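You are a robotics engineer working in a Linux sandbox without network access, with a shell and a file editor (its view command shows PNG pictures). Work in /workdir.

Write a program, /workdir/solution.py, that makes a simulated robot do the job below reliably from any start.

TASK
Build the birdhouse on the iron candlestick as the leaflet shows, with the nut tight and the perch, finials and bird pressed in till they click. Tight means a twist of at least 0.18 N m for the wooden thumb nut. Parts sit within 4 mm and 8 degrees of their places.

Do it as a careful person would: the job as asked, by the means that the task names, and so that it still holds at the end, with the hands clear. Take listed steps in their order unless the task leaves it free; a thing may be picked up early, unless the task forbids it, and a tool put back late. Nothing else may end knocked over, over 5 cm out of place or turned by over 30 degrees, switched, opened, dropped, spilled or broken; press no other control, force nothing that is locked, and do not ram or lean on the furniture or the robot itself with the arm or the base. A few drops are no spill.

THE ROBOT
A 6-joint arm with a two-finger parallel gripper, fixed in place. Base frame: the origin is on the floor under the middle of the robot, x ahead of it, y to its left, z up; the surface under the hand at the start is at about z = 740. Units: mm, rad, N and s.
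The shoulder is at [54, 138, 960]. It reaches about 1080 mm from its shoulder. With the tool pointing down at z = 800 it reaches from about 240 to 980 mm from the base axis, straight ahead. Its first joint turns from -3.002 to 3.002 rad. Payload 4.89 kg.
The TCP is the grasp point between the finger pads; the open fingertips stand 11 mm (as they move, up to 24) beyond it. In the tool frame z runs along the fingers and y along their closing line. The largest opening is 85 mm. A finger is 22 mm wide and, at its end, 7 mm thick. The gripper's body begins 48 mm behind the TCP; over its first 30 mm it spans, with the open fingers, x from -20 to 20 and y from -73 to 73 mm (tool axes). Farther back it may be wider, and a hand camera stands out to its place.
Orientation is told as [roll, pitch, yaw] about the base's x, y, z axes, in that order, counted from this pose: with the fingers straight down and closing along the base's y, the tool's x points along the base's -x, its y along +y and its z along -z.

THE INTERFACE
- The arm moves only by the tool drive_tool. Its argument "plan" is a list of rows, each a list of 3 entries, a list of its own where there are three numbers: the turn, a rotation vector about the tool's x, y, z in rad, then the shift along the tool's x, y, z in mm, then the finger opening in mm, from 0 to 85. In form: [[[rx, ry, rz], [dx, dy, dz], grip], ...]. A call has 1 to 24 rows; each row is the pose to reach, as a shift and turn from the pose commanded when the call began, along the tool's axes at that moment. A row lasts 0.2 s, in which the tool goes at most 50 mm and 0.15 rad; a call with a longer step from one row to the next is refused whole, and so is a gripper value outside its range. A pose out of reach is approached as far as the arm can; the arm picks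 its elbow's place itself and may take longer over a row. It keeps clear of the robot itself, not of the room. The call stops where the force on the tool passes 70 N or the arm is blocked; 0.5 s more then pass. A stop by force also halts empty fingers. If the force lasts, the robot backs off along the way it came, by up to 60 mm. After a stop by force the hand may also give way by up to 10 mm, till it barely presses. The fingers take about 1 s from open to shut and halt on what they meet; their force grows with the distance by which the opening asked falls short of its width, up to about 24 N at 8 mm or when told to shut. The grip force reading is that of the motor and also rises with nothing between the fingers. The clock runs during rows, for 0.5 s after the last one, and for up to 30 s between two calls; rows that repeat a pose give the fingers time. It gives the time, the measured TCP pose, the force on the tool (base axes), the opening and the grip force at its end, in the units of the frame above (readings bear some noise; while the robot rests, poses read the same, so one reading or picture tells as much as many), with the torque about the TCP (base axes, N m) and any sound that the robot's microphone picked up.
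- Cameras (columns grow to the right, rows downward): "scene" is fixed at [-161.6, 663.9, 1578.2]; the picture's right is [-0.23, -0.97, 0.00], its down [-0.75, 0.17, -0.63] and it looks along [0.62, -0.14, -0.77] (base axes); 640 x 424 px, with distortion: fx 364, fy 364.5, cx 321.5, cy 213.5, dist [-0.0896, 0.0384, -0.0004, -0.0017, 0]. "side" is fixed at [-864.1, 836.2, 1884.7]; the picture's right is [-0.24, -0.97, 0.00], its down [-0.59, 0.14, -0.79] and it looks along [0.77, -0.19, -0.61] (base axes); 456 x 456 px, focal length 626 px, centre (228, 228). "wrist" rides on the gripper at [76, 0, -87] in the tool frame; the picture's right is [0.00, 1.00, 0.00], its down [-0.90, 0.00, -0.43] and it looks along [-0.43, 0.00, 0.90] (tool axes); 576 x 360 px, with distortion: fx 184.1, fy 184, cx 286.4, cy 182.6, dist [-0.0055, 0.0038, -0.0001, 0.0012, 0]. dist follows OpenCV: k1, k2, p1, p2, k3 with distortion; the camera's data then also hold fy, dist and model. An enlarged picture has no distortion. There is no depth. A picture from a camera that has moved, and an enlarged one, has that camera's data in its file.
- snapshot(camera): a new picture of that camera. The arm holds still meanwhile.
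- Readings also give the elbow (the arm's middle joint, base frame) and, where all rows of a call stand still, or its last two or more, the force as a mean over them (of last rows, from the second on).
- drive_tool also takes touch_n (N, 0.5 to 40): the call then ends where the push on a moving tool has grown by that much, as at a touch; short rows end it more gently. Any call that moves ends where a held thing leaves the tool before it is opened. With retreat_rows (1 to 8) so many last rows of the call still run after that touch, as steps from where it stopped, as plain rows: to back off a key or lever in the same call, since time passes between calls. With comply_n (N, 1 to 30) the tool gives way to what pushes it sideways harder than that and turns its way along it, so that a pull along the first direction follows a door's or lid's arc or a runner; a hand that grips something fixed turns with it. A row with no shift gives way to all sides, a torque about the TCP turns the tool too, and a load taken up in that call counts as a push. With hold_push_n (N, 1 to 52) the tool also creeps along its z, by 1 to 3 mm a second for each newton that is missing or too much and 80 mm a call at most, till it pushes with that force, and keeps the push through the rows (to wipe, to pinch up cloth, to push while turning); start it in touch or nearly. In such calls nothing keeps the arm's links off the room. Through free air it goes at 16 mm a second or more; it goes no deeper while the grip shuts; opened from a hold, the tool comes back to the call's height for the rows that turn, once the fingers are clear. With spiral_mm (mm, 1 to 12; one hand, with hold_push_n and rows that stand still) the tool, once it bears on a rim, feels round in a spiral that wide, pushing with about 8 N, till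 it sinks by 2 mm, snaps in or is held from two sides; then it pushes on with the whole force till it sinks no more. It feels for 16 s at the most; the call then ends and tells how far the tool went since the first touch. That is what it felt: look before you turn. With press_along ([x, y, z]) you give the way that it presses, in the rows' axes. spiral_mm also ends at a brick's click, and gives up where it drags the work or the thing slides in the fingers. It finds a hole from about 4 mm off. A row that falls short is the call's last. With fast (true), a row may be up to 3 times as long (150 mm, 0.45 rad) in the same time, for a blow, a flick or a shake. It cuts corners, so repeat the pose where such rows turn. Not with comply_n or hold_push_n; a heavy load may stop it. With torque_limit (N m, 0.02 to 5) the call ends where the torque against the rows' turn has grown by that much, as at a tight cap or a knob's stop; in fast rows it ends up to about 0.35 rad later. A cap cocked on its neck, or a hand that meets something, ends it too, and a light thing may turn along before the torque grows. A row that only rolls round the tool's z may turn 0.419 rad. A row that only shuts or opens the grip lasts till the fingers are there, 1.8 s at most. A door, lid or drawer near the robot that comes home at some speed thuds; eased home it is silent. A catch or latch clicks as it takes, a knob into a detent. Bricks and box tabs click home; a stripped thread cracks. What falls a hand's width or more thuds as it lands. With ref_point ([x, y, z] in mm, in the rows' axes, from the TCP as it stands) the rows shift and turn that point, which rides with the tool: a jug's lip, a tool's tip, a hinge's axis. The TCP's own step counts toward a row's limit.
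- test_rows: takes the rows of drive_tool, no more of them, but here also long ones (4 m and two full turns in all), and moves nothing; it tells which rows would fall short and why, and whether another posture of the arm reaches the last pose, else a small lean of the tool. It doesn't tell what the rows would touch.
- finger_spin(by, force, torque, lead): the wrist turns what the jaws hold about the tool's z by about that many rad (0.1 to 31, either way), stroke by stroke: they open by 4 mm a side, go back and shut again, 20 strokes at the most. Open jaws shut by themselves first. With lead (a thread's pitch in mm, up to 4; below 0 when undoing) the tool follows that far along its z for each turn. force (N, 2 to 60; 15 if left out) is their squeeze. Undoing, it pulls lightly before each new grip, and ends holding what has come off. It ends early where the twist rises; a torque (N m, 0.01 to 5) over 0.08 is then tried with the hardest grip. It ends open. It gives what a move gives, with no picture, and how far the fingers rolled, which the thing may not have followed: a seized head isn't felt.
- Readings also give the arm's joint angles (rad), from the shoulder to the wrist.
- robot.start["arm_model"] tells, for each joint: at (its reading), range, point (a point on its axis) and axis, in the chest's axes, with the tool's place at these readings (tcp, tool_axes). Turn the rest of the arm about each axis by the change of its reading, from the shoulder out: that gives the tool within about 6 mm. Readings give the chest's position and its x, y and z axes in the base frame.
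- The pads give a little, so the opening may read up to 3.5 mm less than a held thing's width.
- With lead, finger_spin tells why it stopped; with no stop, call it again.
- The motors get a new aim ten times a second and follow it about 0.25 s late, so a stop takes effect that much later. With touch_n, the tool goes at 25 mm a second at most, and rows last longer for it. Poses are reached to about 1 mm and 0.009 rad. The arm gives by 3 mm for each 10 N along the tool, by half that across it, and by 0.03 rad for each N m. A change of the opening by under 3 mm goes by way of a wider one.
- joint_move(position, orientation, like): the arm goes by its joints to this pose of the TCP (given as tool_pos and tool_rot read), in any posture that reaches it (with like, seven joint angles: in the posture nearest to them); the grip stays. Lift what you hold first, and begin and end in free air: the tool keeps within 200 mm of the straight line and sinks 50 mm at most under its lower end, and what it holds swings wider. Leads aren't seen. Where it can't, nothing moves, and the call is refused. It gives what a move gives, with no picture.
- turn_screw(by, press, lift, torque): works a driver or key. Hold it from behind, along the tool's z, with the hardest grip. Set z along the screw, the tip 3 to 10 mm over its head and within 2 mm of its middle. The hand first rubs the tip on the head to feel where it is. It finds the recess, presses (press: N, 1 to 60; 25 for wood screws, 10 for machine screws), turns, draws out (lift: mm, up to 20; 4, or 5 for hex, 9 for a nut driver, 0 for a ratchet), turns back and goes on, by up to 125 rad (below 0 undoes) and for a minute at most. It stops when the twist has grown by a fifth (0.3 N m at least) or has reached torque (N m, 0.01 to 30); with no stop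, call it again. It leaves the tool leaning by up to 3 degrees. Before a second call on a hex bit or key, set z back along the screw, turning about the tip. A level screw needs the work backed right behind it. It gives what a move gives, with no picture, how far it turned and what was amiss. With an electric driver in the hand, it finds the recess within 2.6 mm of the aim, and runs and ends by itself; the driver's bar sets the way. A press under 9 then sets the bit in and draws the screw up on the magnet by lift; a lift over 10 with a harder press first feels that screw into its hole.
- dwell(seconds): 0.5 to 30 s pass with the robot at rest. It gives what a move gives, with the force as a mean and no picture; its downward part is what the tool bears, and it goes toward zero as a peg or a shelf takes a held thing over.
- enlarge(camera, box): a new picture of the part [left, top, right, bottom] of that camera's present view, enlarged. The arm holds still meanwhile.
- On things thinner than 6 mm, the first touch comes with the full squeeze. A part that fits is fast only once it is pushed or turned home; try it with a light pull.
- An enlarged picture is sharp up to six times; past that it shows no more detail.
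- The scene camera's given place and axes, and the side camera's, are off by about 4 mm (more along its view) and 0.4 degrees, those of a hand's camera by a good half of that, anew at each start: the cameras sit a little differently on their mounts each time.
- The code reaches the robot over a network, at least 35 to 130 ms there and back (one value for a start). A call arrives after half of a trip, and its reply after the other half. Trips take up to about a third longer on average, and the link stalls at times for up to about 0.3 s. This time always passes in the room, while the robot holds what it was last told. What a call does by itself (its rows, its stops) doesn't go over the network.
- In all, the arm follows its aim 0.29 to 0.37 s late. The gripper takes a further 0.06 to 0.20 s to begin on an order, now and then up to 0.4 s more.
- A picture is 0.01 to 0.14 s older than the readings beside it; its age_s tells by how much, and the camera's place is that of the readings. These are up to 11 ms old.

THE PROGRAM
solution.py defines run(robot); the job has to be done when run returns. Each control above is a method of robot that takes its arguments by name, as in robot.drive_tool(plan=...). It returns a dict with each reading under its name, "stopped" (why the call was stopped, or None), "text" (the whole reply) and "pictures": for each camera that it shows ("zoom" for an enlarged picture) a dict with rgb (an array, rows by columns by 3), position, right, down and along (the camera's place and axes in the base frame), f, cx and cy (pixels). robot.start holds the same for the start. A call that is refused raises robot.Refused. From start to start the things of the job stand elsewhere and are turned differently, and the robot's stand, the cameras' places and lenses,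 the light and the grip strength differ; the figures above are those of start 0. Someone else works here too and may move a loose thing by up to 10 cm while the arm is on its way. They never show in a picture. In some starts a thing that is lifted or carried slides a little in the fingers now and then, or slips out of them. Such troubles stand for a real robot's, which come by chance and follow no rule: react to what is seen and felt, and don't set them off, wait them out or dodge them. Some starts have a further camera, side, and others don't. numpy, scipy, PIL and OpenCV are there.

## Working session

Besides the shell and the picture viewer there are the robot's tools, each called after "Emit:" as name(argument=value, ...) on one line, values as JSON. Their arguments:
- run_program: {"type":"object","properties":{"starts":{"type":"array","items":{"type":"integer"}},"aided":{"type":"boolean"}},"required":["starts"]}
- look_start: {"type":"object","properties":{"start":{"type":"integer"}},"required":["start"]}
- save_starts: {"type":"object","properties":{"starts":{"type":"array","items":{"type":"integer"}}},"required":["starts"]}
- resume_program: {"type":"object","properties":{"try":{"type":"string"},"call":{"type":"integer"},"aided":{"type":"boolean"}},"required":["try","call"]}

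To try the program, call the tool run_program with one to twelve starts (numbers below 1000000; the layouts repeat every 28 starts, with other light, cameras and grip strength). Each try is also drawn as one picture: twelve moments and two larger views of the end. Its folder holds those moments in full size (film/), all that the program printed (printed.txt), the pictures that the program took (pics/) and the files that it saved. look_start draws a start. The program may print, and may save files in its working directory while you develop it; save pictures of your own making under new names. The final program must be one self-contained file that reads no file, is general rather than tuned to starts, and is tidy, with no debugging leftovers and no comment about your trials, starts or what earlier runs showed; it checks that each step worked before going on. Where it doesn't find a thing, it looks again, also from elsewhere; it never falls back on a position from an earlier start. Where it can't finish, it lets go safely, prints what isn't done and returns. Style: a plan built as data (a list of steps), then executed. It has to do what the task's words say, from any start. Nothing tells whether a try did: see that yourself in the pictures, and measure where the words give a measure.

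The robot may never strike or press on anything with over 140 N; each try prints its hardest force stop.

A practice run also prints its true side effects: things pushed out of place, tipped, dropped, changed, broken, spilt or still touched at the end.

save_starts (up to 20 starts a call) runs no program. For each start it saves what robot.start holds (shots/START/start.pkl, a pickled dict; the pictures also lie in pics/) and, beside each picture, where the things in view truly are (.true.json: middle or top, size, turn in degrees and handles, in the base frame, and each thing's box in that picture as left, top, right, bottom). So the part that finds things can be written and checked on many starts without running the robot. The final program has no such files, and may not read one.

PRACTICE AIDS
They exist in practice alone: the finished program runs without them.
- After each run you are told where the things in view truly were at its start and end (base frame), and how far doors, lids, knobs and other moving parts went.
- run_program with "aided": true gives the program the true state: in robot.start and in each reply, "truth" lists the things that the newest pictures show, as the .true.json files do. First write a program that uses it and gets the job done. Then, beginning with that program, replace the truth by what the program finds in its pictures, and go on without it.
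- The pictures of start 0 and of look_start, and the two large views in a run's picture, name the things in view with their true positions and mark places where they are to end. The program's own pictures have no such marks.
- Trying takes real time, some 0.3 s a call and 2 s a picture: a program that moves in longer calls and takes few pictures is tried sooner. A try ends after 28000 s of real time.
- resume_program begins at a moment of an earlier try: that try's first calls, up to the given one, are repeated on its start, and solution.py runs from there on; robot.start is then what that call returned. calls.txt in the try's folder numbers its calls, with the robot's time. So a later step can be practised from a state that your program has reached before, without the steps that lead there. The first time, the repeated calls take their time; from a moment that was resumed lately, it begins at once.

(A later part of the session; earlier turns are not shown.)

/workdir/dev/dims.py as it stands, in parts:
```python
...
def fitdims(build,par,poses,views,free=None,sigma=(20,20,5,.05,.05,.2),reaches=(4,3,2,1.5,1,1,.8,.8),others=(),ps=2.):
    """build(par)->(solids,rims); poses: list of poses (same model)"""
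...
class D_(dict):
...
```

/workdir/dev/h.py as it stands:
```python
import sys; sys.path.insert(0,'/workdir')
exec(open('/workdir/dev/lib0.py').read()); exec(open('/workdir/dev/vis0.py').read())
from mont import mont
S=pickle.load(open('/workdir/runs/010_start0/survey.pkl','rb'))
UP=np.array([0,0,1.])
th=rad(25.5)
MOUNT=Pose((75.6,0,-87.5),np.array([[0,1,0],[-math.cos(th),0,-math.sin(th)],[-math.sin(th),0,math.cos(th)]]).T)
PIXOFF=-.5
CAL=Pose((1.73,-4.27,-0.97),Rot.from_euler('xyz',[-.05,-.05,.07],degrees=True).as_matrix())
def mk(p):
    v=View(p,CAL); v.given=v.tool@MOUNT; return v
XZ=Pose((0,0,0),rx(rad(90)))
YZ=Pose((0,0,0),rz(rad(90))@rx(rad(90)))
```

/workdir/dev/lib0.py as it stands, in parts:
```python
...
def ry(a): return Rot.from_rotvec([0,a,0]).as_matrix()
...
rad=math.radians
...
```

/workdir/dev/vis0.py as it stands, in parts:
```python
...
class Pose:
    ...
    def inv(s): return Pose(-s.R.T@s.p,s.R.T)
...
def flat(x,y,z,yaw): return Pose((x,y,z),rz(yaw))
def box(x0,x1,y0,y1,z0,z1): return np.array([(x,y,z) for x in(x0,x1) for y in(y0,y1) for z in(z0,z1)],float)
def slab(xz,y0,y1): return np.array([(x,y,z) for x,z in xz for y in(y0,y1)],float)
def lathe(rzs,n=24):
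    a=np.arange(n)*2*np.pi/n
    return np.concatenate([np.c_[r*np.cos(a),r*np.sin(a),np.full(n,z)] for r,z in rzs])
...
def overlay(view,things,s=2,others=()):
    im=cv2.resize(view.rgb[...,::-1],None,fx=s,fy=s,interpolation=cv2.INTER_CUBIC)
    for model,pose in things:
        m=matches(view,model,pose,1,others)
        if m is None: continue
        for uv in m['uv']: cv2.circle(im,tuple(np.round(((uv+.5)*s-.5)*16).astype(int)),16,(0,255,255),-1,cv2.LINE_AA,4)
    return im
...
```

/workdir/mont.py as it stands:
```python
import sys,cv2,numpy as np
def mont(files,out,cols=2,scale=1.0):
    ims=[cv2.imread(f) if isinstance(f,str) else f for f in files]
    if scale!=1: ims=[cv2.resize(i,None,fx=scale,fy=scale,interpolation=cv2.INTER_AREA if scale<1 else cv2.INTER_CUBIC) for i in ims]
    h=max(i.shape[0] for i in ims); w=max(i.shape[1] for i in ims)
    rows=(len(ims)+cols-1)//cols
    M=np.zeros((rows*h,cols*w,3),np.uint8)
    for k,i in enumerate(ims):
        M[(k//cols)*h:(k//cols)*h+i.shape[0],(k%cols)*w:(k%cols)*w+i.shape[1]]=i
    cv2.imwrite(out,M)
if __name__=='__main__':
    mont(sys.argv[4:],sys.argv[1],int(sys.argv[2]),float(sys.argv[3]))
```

View /tmp/m.png

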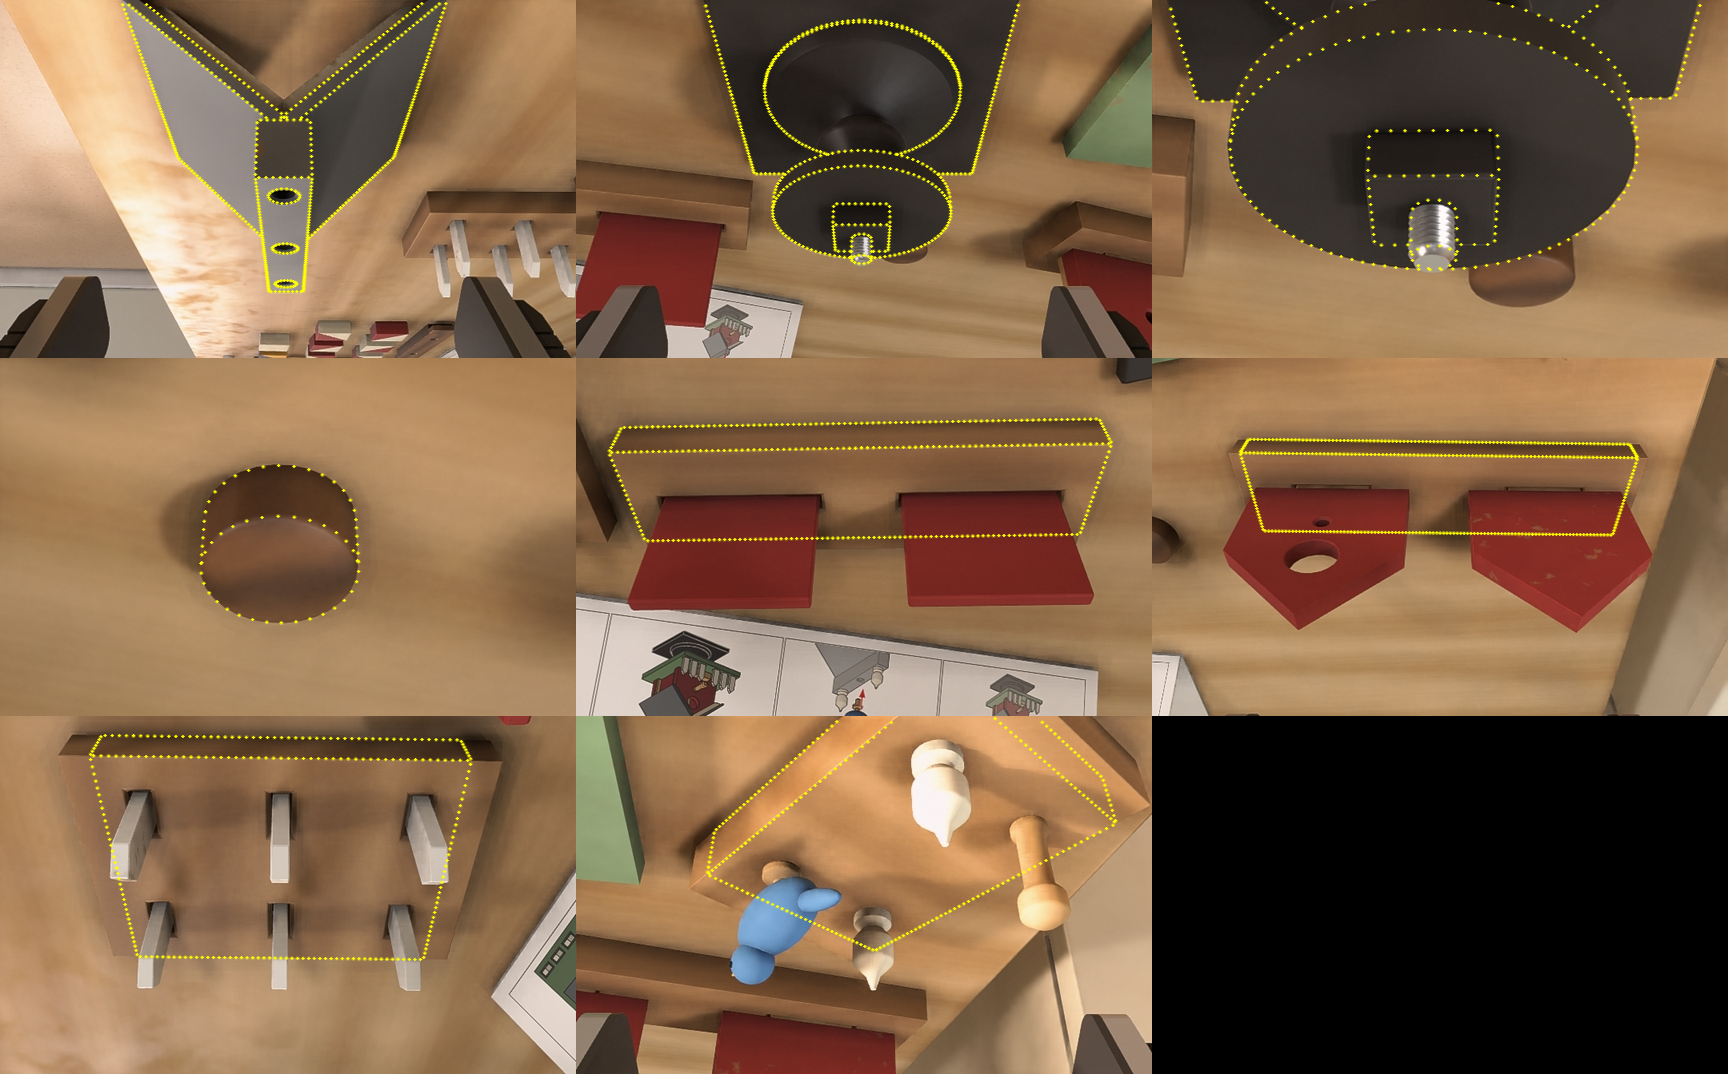

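View /tmp/m2.png

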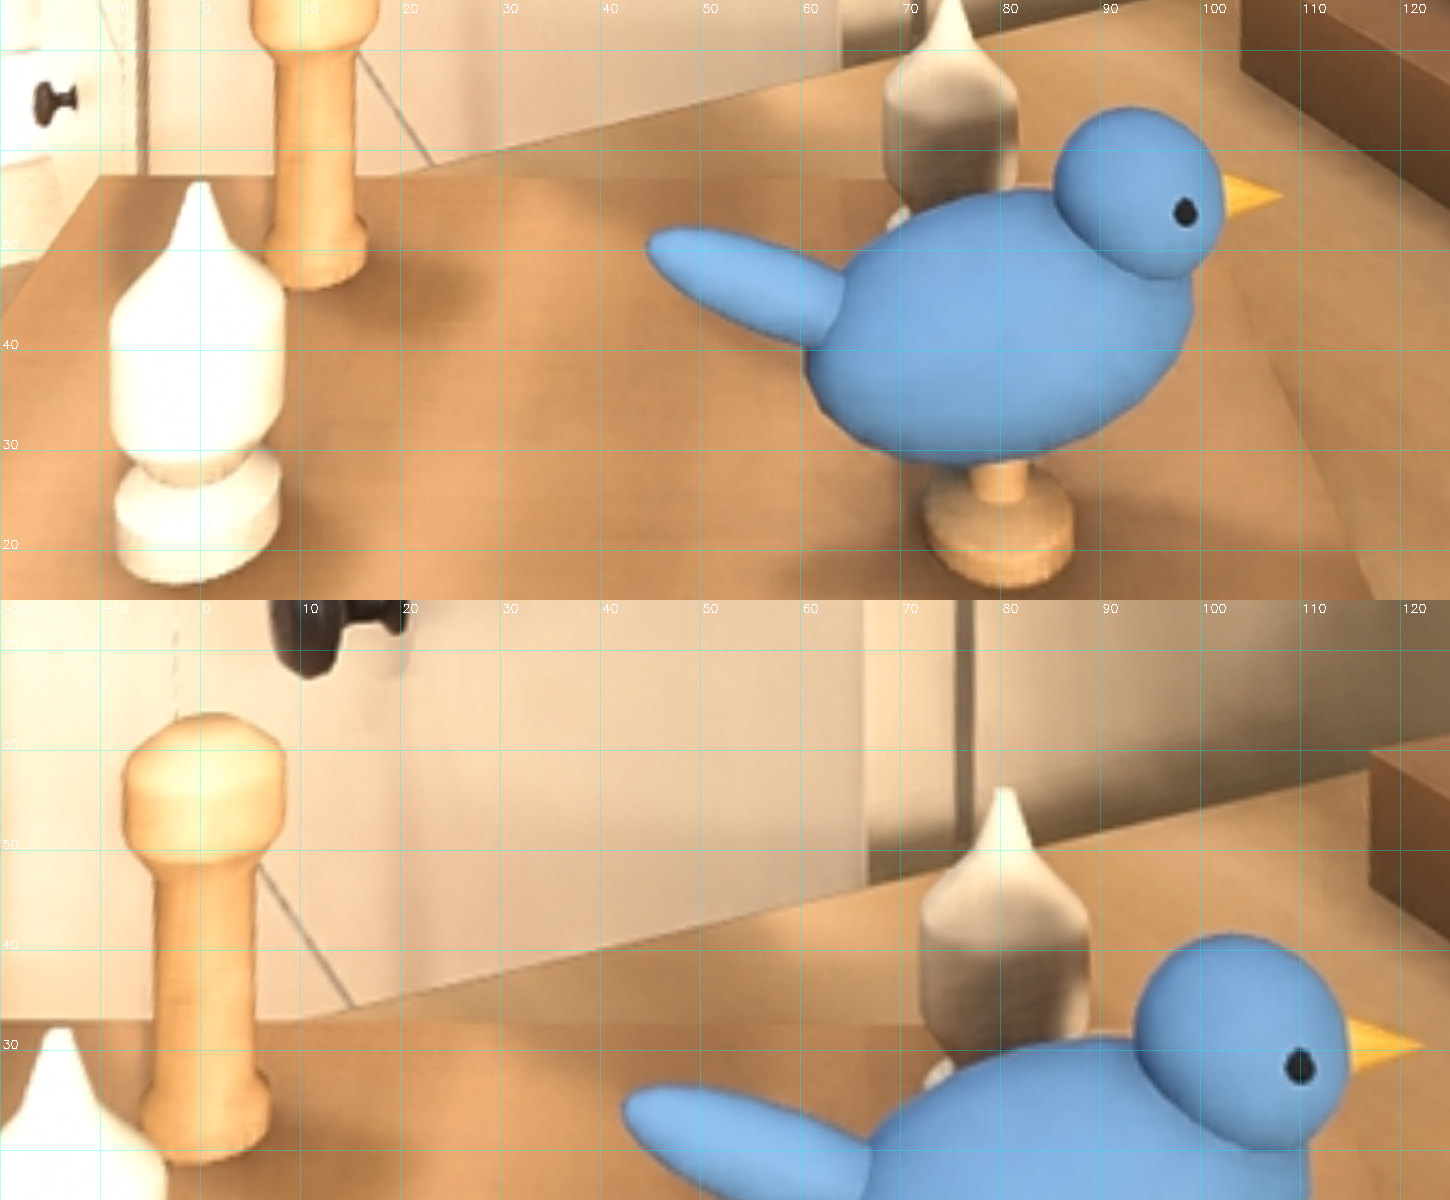

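```bash
cd /workdir; cat > dev/t4.py <<'E'
exec(open('dev/h.py').read()); exec(open('dev/dims.py').read())
ims=[]
def blk(p):
    p=D_(p); return [box(-p.w,p.w,-p.d,p.d,0,p.h)],[]
K=dict(sigma=(5,5,.01,.001,.001,.1),reaches=(5,4,3,2,1,1),ps=10)
fitdims(blk,dict(w=134,d=30,h=20),[flat(318,769,740.4,rad(-49.6))],[mk(p) for p in S['gable']],**K)
fitdims(blk,dict(w=45,d=75,h=18),[flat(739.5,333.5,740.4,rad(-42.6))],[mk(p) for p in S['pick']],**K)
V=[mk(p) for p in S['tray']]
T=flat(103,710,740.4,rad(-72.6))
_,P,_=fitdims(blk,dict(w=45,d=68,h=22),[T@Pose((24,40,0))],V,**K); T=P[0]
def finial(p):
    p=D_(p); return [lathe([(p.r0,0),(p.r0,p.z0),(p.r1,p.z1)]),lathe([(p.r1,p.z1+.01),(p.r2,p.z2),(p.r2,p.z3),(p.r4,p.z4)]),lathe([(p.r4,p.z4+.01),(p.r5,p.z5)])],[]
K=dict(sigma=(3,3,.01,.01,.01,.001),reaches=(2.5,2,1.5,1,1,.7))
_,P,m=fitdims(finial,dict(r0=7.5,z0=3.5,r1=5,z1=7,r2=8.5,z2=12,z3=22,r4=3,z4=28,r5=.8,z5=34),[T@Pose((-24,40,22)),T@Pose((24,-40,22))],V,**K); th=[(m,q) for q in P]; print([T.inv()@q for q in P])
def perch(p):
    p=D_(p); return [lathe([(p.r0,0),(p.r0,p.z0),(p.r1,p.z1)]),lathe([(p.r1,p.z1+.01),(p.r1,p.z2)]),lathe([(p.r1,p.z2+.01),(p.r3,p.z3),(p.r3,p.z4),(p.r5,p.z5),(1,p.z6)])],[]
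_,P,m=fitdims(perch,dict(r0=6,z0=3,r1=5,z1=5,z2=28,r3=8,z3=31,z4=36,r5=5.5,z5=39,z6=40),[T@Pose((-24,-40,22))],V,**K); th+=[(m,q) for q in P]; print([T.inv()@q for q in P])
def egg(x,z,a,b,c,t):
    s=lathe([(math.sin(u),math.cos(u)) for u in np.linspace(.1,np.pi-.1,12)],20)[:,[2,0,1]]
    return (s*[a,b,c])@ry(-t).T+[x,0,z]
def bird(p):
    p=D_(p); return [lathe([(p.r0,0),(p.r0,p.z0)]),lathe([(p.r1,p.z0+.01),(p.r1,12)],12),egg(p.bx,p.bz,p.ba,p.bb,p.bc,p.bt/10),egg(p.hx,p.hz,p.hr,p.hr,p.hr,0),egg(p.tx,p.tz,p.ta,p.tb,p.tc,p.tt/10),lathe([(2.2,p.k0),(.2,p.k1)],8)[:,[2,0,1]]+[0,0,p.kz]],[]
_,P,m=fitdims(bird,dict(r0=7,z0=3.5,r1=2.8,bx=0,bz=20,ba=20,bb=11,bc=12,bt=2.5,hx=14,hz=33.5,hr=8,tx=-23,tz=24,ta=13,tb=4,tc=4,tt=-3.5,k0=22,k1=28,kz=33.5),[T@flat(24,40,22,rad(90))],V,sigma=(.3,.3,.01,.01,.01,.1),reaches=(2.5,2,1.5,1,1,.7)); th+=[(m,q) for q in P]; print([T.inv()@q for q in P])
mont([overlay(V[1],th,1.5),overlay(V[3],th,1.5)],'/tmp/m.png',2)
def pads(p):
    p=D_(p); return [slab([(-p.x,p.z-p.L),(p.x,p.z-p.L),(p.x,p.z-p.c),(p.x-p.c*.3,p.z-p.c*.3),(p.x-p.c,p.z),(-p.x+p.c,p.z),(-p.x+p.c*.3,p.z-p.c*.3),(-p.x,p.z-p.c)],s*p.y,s*(p.y+p.t)) for s in(-1,1)],[]
ims=[]
for pic in S['hand']:
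    v=mk(pic); w=v.w; tip=11+math.sqrt(57.15**2-(w/2-5.3)**2)-43.4; print(w,tip)
    _,P,m=fitdims(pads,dict(x=11,z=tip,L=37.5,c=4,y=w/2+.1,t=7),[v.tool],[v],free=['z','y','t'],sigma=(.01,1,.01,1e-4,1e-4,1e-4),reaches=(2,1.5,1,.7)); print('   ',v.tool.inv()@P[0]); ims.append(overlay(v,[(m,P[0])],2)[200:600,250:900])
mont([ims[0],ims[4]],'/tmp/m2.png',2)
E
python3 dev/t4.py | sed 's/np.float64//g'
```

```text
w=134.80(0.07) d=29.99(0.01) h=19.30(0.05)
[<[318.22 768.78 740.4 ] [  0.01  -0.01 -49.64]>]
q [(0.7), (0.68), (0.7), (0.82), (0.47), (0.49), (0.68)]
w=45.02(0.01) d=74.87(0.03) h=17.40(0.03)
[<[739.44 333.62 740.4 ] [  0.08   0.03 -42.61]>]
q [(0.92), (0.75), (0.83), (0.77), (0.55)]
w=44.80(0.02) d=69.54(0.06) h=22.12(0.03)
[<[150.1  700.18 740.41] [ -0.03  -0.1  -72.68]>]
q [(0.73), (0.64), (0.65), (0.62)]
r0=8.11(0.03) z0=3.73(0.06) r1=5.05(0.18) z1=6.64(0.19) r2=8.49(0.02) z2=11.81(0.13) z3=21.57(0.06) r4=2.79(0.07) z4=28.36(0.12) r5=0.65(0.08) z5=34.49(0.15)
[<[179.15 734.66 762.34] [ -0.47  -0.2  -72.68]>, <[116.96 664.85 762.47] [  0.01  -0.04 -72.68]>]
q [(0.62), (0.51), (0.84), (0.88), (0.75), (0.73), (0.75), (0.78)]
[<[-24.23  37.98  22.  ] [-0.44 -0.1   0.  ]>, <[ 23.9  -42.17  22.  ] [0.05 0.06 0.  ]>]
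r0=6.63(0.05) z0=2.58(0.32) r1=4.97(0.04) z1=5.28(0.14) z2=28.63(0.14) r3=8.00(0.03) z3=29.95(0.09) z4=36.40(0.07) r5=4.54(0.42) z5=39.59(0.29) z6=40.00(2.00)
[<[102.55 710.87 762.39] [ -0.12   0.15 -72.68]>]
q [(0.53), (0.63), (0.76), (0.8)]
[<[-24.32 -42.22  22.  ] [-0.08  0.25 -0.  ]>]
r0=6.63(0.09) z0=2.48(0.12) r1=1.17(0.20) bx=-1.69(0.19) bz=20.79(0.05) ba=20.05(0.07) bb=11.49(0.03) bc=11.44(0.07) bt=2.48(0.11) hx=12.51(0.29) hz=33.65(0.13) hr=8.07(0.04) tx=-23.93(0.47) tz=24.11(0.28) ta=13.48(0.52) tb=4.02(0.05) tc=3.59(0.08) tt=-3.42(0.14) k0=20.66(0.32) k1=26.93(0.39) kz=33.61(0.23)
[<[195.22 689.22 762.43] [-0.14 -0.25 17.23]>]
q [(0.91), (0.8), (0.91), (0.85)]
[<[23.94 39.8  22.  ] [-0.03 -0.29 89.91]>]
85.4 10.812989945154222
z=10.79(0.05) y=42.79(0.02) t=6.64(0.04)
[<[420.63 330.07 958.9 ] [ 179.88    0.06 -140.12]>]
q [(0.77)]
    <[-0.   -0.04 -0.  ] [-0. -0.  0.]>
60.4 19.040378109030264
z=18.78(0.06) y=30.24(0.02) t=6.65(0.04)
[<[420.6 330.1 958.9] [ 179.89    0.06 -140.12]>]
q [(0.78)]
    <[-0.    0.01 -0.  ] [ 0. -0.  0.]>
40.6 22.746373407505224
z=22.39(0.07) y=20.21(0.02) t=6.63(0.04)
[<[420.58 330.12 958.9 ] [ 179.89    0.06 -140.12]>]
q [(0.81)]
    <[-0.    0.02 -0.  ] [ 0. -0.  0.]>
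19.8 24.564572323506475
z=24.02(0.07) y=10.17(0.02) t=6.63(0.04)
[<[420.58 330.13 958.9 ] [ 179.89    0.06 -140.12]>]
q [(0.81)]
    <[-0.    0.04 -0.  ] [ 0. -0.  0.]>
11.7 24.74735339453614
z=24.25(0.08) y=6.16(0.02) t=6.62(0.04)
[<[420.57 330.13 958.9 ] [ 179.89    0.06 -140.12]>]
q [(0.75)]
    <[-0.    0.04 -0.  ] [ 0. -0.  0.]>
6.4 24.711404290211597
z=24.20(0.08) y=3.26(0.03) t=6.62(0.04)
[<[420.57 330.13 958.9 ] [ 179.89    0.06 -140.12]>]
q [(0.74)]
    <[-0.    0.04 -0.  ] [ 0. -0.  0.]>
0.1 24.508347366621003
z=23.82(0.09) y=0.76(0.03) t=4.98(0.05)
[<[420.52 330.2  958.9 ] [ 179.89    0.06 -140.12]>]
q [(0.67)]
    <[-0.    0.13 -0.  ] [ 0. -0.  0.]>
```

View /tmp/m.png

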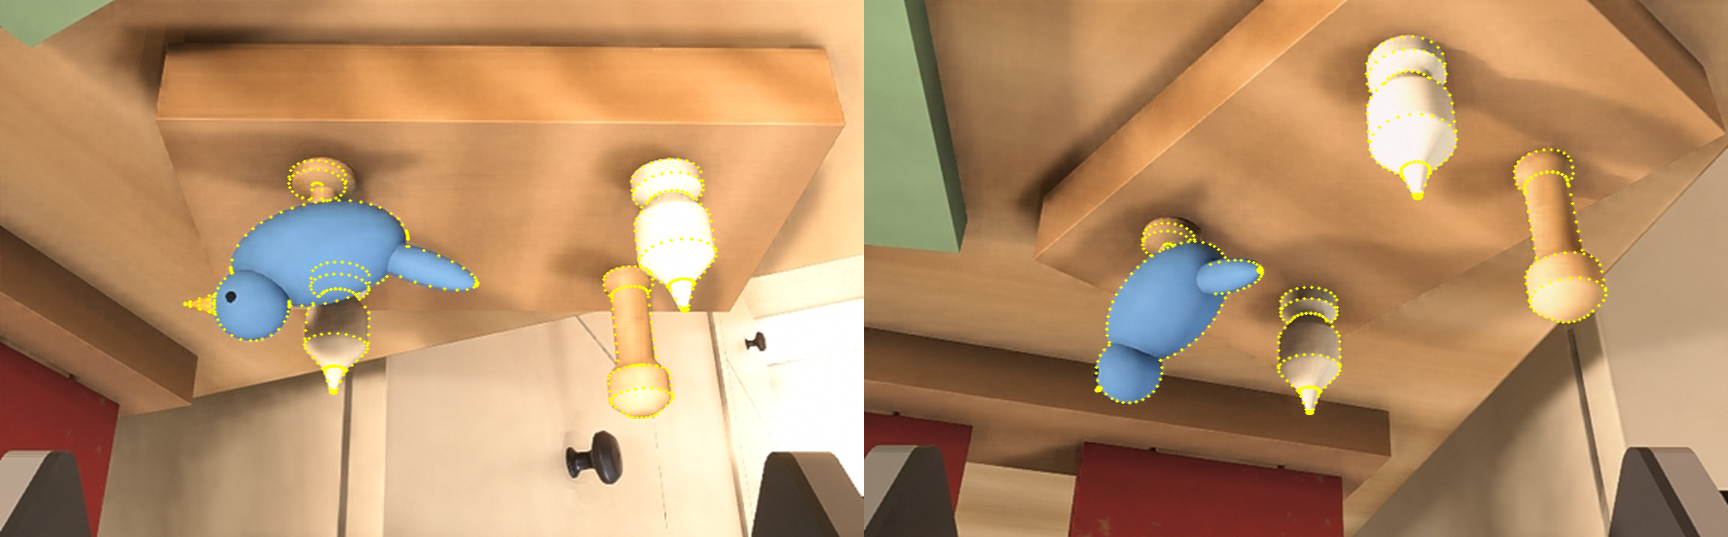

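View /tmp/m2.png

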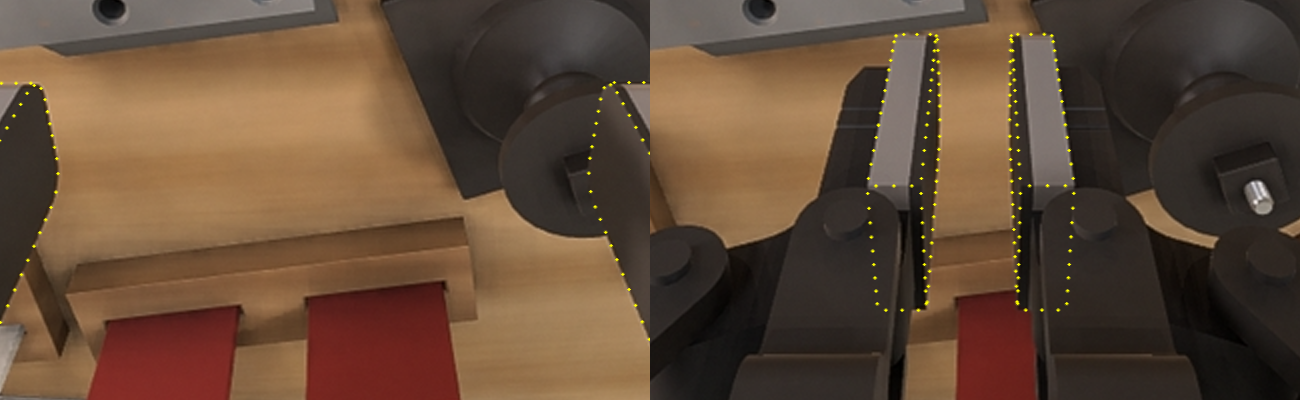

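```bash
cd /workdir && ls -la . dev runs shots start0 && cat dev/lib0.py
```

```text
.:
total 40
drwxr-xr-x  7 agent agent 4096 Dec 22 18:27 .
drwxr-xr-x 22 root  root  4096 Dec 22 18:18 ..
drwxr-xr-x  2 agent agent 4096 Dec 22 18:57 dev
-rw-r--r--  1 agent agent  640 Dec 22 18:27 mont.py
drwxr-xr-x  2 agent agent 4096 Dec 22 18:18 pics
drwxr-xr-x 11 agent agent 4096 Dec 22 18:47 runs
drwxr-xr-x 16 agent agent 4096 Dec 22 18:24 shots
-rw-r--r--  1 agent agent 6508 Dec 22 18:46 solution.py
drwxr-xr-x  3 agent agent 4096 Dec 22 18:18 start0

dev:
total 56
drwxr-xr-x 2 agent agent 4096 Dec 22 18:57 .
drwxr-xr-x 7 agent agent 4096 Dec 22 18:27 ..
-rw-r--r-- 1 agent agent 2277 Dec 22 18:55 dims.py
-rw-r--r-- 1 agent agent 2158 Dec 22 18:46 e1.py
-rw-r--r-- 1 agent agent  594 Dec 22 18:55 h.py
-rw-r--r-- 1 agent agent 4350 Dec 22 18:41 lib0.py
-rw-r--r-- 1 agent agent 1473 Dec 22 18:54 t1.py
-rw-r--r-- 1 agent agent 1335 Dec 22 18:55 t2.py
-rw-r--r-- 1 agent agent 2906 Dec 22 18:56 t3.py
-rw-r--r-- 1 agent agent 2725 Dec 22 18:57 t4.py
-rw-r--r-- 1 agent agent  249 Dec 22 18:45 truths.py
-rw-r--r-- 1 agent agent 7982 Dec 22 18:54 vis0.py

runs:
total 44
drwxr-xr-x 11 agent agent 4096 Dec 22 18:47 .
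drwxr-xr-x  7 agent agent 4096 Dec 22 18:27 ..
drwxr-xr-x  3 agent agent 4096 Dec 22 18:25 002_start1
drwxr-xr-x  4 agent agent 4096 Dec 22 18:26 003_start0
drwxr-xr-x  4 agent agent 4096 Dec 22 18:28 004_start0
drwxr-xr-x  4 agent agent 4096 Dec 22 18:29 005_start0
drwxr-xr-x  4 agent agent 4096 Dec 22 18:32 006_start0
drwxr-xr-x  4 agent agent 4096 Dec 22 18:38 007_start0
drwxr-xr-x  4 agent agent 4096 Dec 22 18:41 008_start0
drwxr-xr-x  4 agent agent 4096 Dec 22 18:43 009_start0
drwxr-xr-x  4 agent agent 4096 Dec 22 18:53 010_start0

shots:
total 64
drwxr-xr-x 16 agent agent 4096 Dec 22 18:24 .
drwxr-xr-x  7 agent agent 4096 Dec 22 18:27 ..
drwxr-xr-x  3 agent agent 4096 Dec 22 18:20 0
drwxr-xr-x  3 agent agent 4096 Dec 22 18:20 1
drwxr-xr-x  3 agent agent 4096 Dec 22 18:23 10
drwxr-xr-x  3 agent agent 4096 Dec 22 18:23 11
drwxr-xr-x  3 agent agent 4096 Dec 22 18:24 12
drwxr-xr-x  3 agent agent 4096 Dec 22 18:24 13
drwxr-xr-x  3 agent agent 4096 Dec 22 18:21 2
drwxr-xr-x  3 agent agent 4096 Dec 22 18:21 3
drwxr-xr-x  3 agent agent 4096 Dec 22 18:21 4
drwxr-xr-x  3 agent agent 4096 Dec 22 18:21 5
drwxr-xr-x  3 agent agent 4096 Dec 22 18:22 6
drwxr-xr-x  3 agent agent 4096 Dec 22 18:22 7
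drwxr-xr-x  3 agent agent 4096 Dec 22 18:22 8
drwxr-xr-x  3 agent agent 4096 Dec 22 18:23 9

start0:
total 12
drwxr-xr-x 3 agent agent 4096 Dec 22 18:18 .
drwxr-xr-x 7 agent agent 4096 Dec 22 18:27 ..
drwxr-xr-x 2 agent agent 4096 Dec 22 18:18 pics
import numpy as np, cv2, math, pickle, time
from scipy.spatial.transform import Rotation as Rot
R0=np.diag([-1.,1.,-1.])
def rz(a): return Rot.from_rotvec([0,0,a]).as_matrix()
def ry(a): return Rot.from_rotvec([0,a,0]).as_matrix()
def rx(a): return Rot.from_rotvec([a,0,0]).as_matrix()
def toR(rpy): return Rot.from_euler('xyz',rpy).as_matrix()@R0
def torpy(R): return Rot.from_matrix(R@R0.T).as_euler('xyz')
def down(yaw,pitch=0.): return rz(yaw)@ry(pitch)@R0
rad=math.radians
np.set_printoptions(precision=2,suppress=True,linewidth=160)
class Arm:
    def __init__(s,robot):
        s.r=robot; s.take(robot.start); s.grip=85. if s.w>80 else 0; s.pc=s.p.copy(); s.Rc=s.R.copy()
    def take(s,d):
        s.d=d
        if 'tool_pos' in d:
            s.p=np.array(d['tool_pos'],float); s.R=toR(d['tool_rot']); s.w=d['grip_width']; s.f=np.array(d['force']); s.q=np.array(d['joint angles'])
        return d
    def sync(s): s.pc=s.p.copy(); s.Rc=s.R.copy()
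    def rows(s,p,R,grip,step=40.,astep=0.13):
        dp=s.Rc.T@(np.asarray(p,float)-s.pc); rv=Rot.from_matrix(s.Rc.T@R).as_rotvec()
        if np.linalg.norm(rv)<0.003: rv*=0
        n=max(1,math.ceil(np.linalg.norm(dp)/step),math.ceil(np.linalg.norm(rv)/astep))
        return [[(rv*k/n).tolist(),(dp*k/n).tolist(),grip] for k in range(1,n+1)]
    def go(s,p,R=None,grip=None,step=40.,**kw):
        if R is None: R=s.Rc
        if grip is not None: s.grip=grip
        p=np.array(p,float)
        while True:
            rows=s.rows(p,R,s.grip,step)
            d=s.take(s.r.drive_tool(plan=rows[:24],**kw))
            if len(rows)>24 or d['stopped'] or np.linalg.norm(s.p-p)>5 or 'comply_n' in kw or 'hold_push_n' in kw: s.sync()
            else:
                s.pc=p+0.35*(s.p-p); s.Rc=Rot.from_rotvec(0.35*Rot.from_matrix(s.R@R.T).as_rotvec()).as_matrix()@R
            if len(rows)<=24 or d['stopped']: return d
    def up(s,z): return s.go([s.pc[0],s.pc[1],max(z,s.pc[2])])
    def over(s,p,R,z=960,grip=None):
        s.up(z); s.go([p[0],p[1],max(z,p[2])],R,grip); return s.go(p,R,step=25)
    def weigh(s,t=1.5):
        s.take(s.r.dwell(seconds=t)); return s.f,s.d['torque']
    def setgrip(s,g):
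        s.grip=g
        return s.take(s.r.drive_tool(plan=[[[0,0,0],[0,0,0],g]]))
    def say(s,t=''):
        print(t,'| t',s.d.get('time_s'),'p',s.p,'rpy',np.degrees(torpy(s.R)),'F',s.f,'T',s.d.get('torque'),'w',s.w,'gf',s.d.get('gripper_force'),'stop',s.d['stopped'],'q',s.q)
    def snap(s,cam='wrist'):
        d=s.r.snapshot(camera=cam); s.lastsnap=d
        return d['pictures'][cam]
    def zoom(s,box,cam='wrist'):
        d=s.r.enlarge(camera=cam,box=[float(b) for b in box]); s.lastsnap=d
        return d['pictures']['zoom']
CAM=np.array([76.,0,-87.]); CAMDIR=np.array([-0.43,0,0.9028])
def look_pose(target,dist,R):
    return np.asarray(target,float)-R@(CAM+CAMDIR*dist)
def project(pic,P,dist=True):
    P=np.asarray(P,float); M=np.array([pic['right'],pic['down'],pic['along']],float)
    c=(P-np.array(pic['position'],float))@M.T
    x=c[...,0]/c[...,2]; y=c[...,1]/c[...,2]
    if dist and 'dist' in pic:
        k1,k2,p1,p2,k3=pic['dist']; r2=x*x+y*y; s=1+k1*r2+k2*r2*r2+k3*r2**3
        x,y=x*s+2*p1*x*y+p2*(r2+2*x*x), y*s+p1*(r2+2*y*y)+2*p2*x*y
    return np.stack([pic['f']*x+pic['cx'],pic.get('fy',pic['f'])*y+pic['cy']],-1)
def zoom_at(a,P,size):
    c=a.R.T@(np.asarray(P,float)-a.p)-CAM
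    z=c@CAMDIR; u=286.4+184*c[1]/z; v=182.6+184*(c@[-0.9028,0,-0.43])/z
    h=max(30,184*size/z/2); w=h*1.6
    u=np.clip(u,w,576-w); v=np.clip(v,h,360-h)
    return a.zoom([u-w,v-h,u+w,v+h])
def truth(d,name): return [t for t in d['truth'] if t['name']==name]
BASE=np.array([60.,0,960]); L1,L2,D4,D5,D6=425.,392.,134.,100.,242.
def ik(p,R):
    t=R[:,2]; W=np.asarray(p,float)-D6*t-BASE
    rho=math.hypot(W[0],W[1])
    if rho<D4+1: return None
    q1=math.atan2(W[1],W[0])-math.asin(D4/rho)
    er=np.array([math.cos(q1),math.sin(q1),0]); el=np.array([-er[1],er[0],0])
    u=np.cross(t,el); s=np.linalg.norm(u); u/=s
    q5=math.atan2(s,t@el)
    V=W-D5*u; x,z=V@er,V[2]; d=math.hypot(x,z)
    slack=L1+L2-d
    c=np.clip((d*d-L1*L1-L2*L2)/(2*L1*L2),-1,1); q3=math.acos(c)
    q2=math.atan2(x,z)-math.atan2(L2*math.sin(q3),L1+L2*math.cos(q3))
    q4=q2+q3+math.atan2(u[2],u@er)
    q6=math.atan2(u@R[:,1],-u@R[:,0])
    return np.array([q1,q2,0,q3,q4,q5,q6]),slack
```

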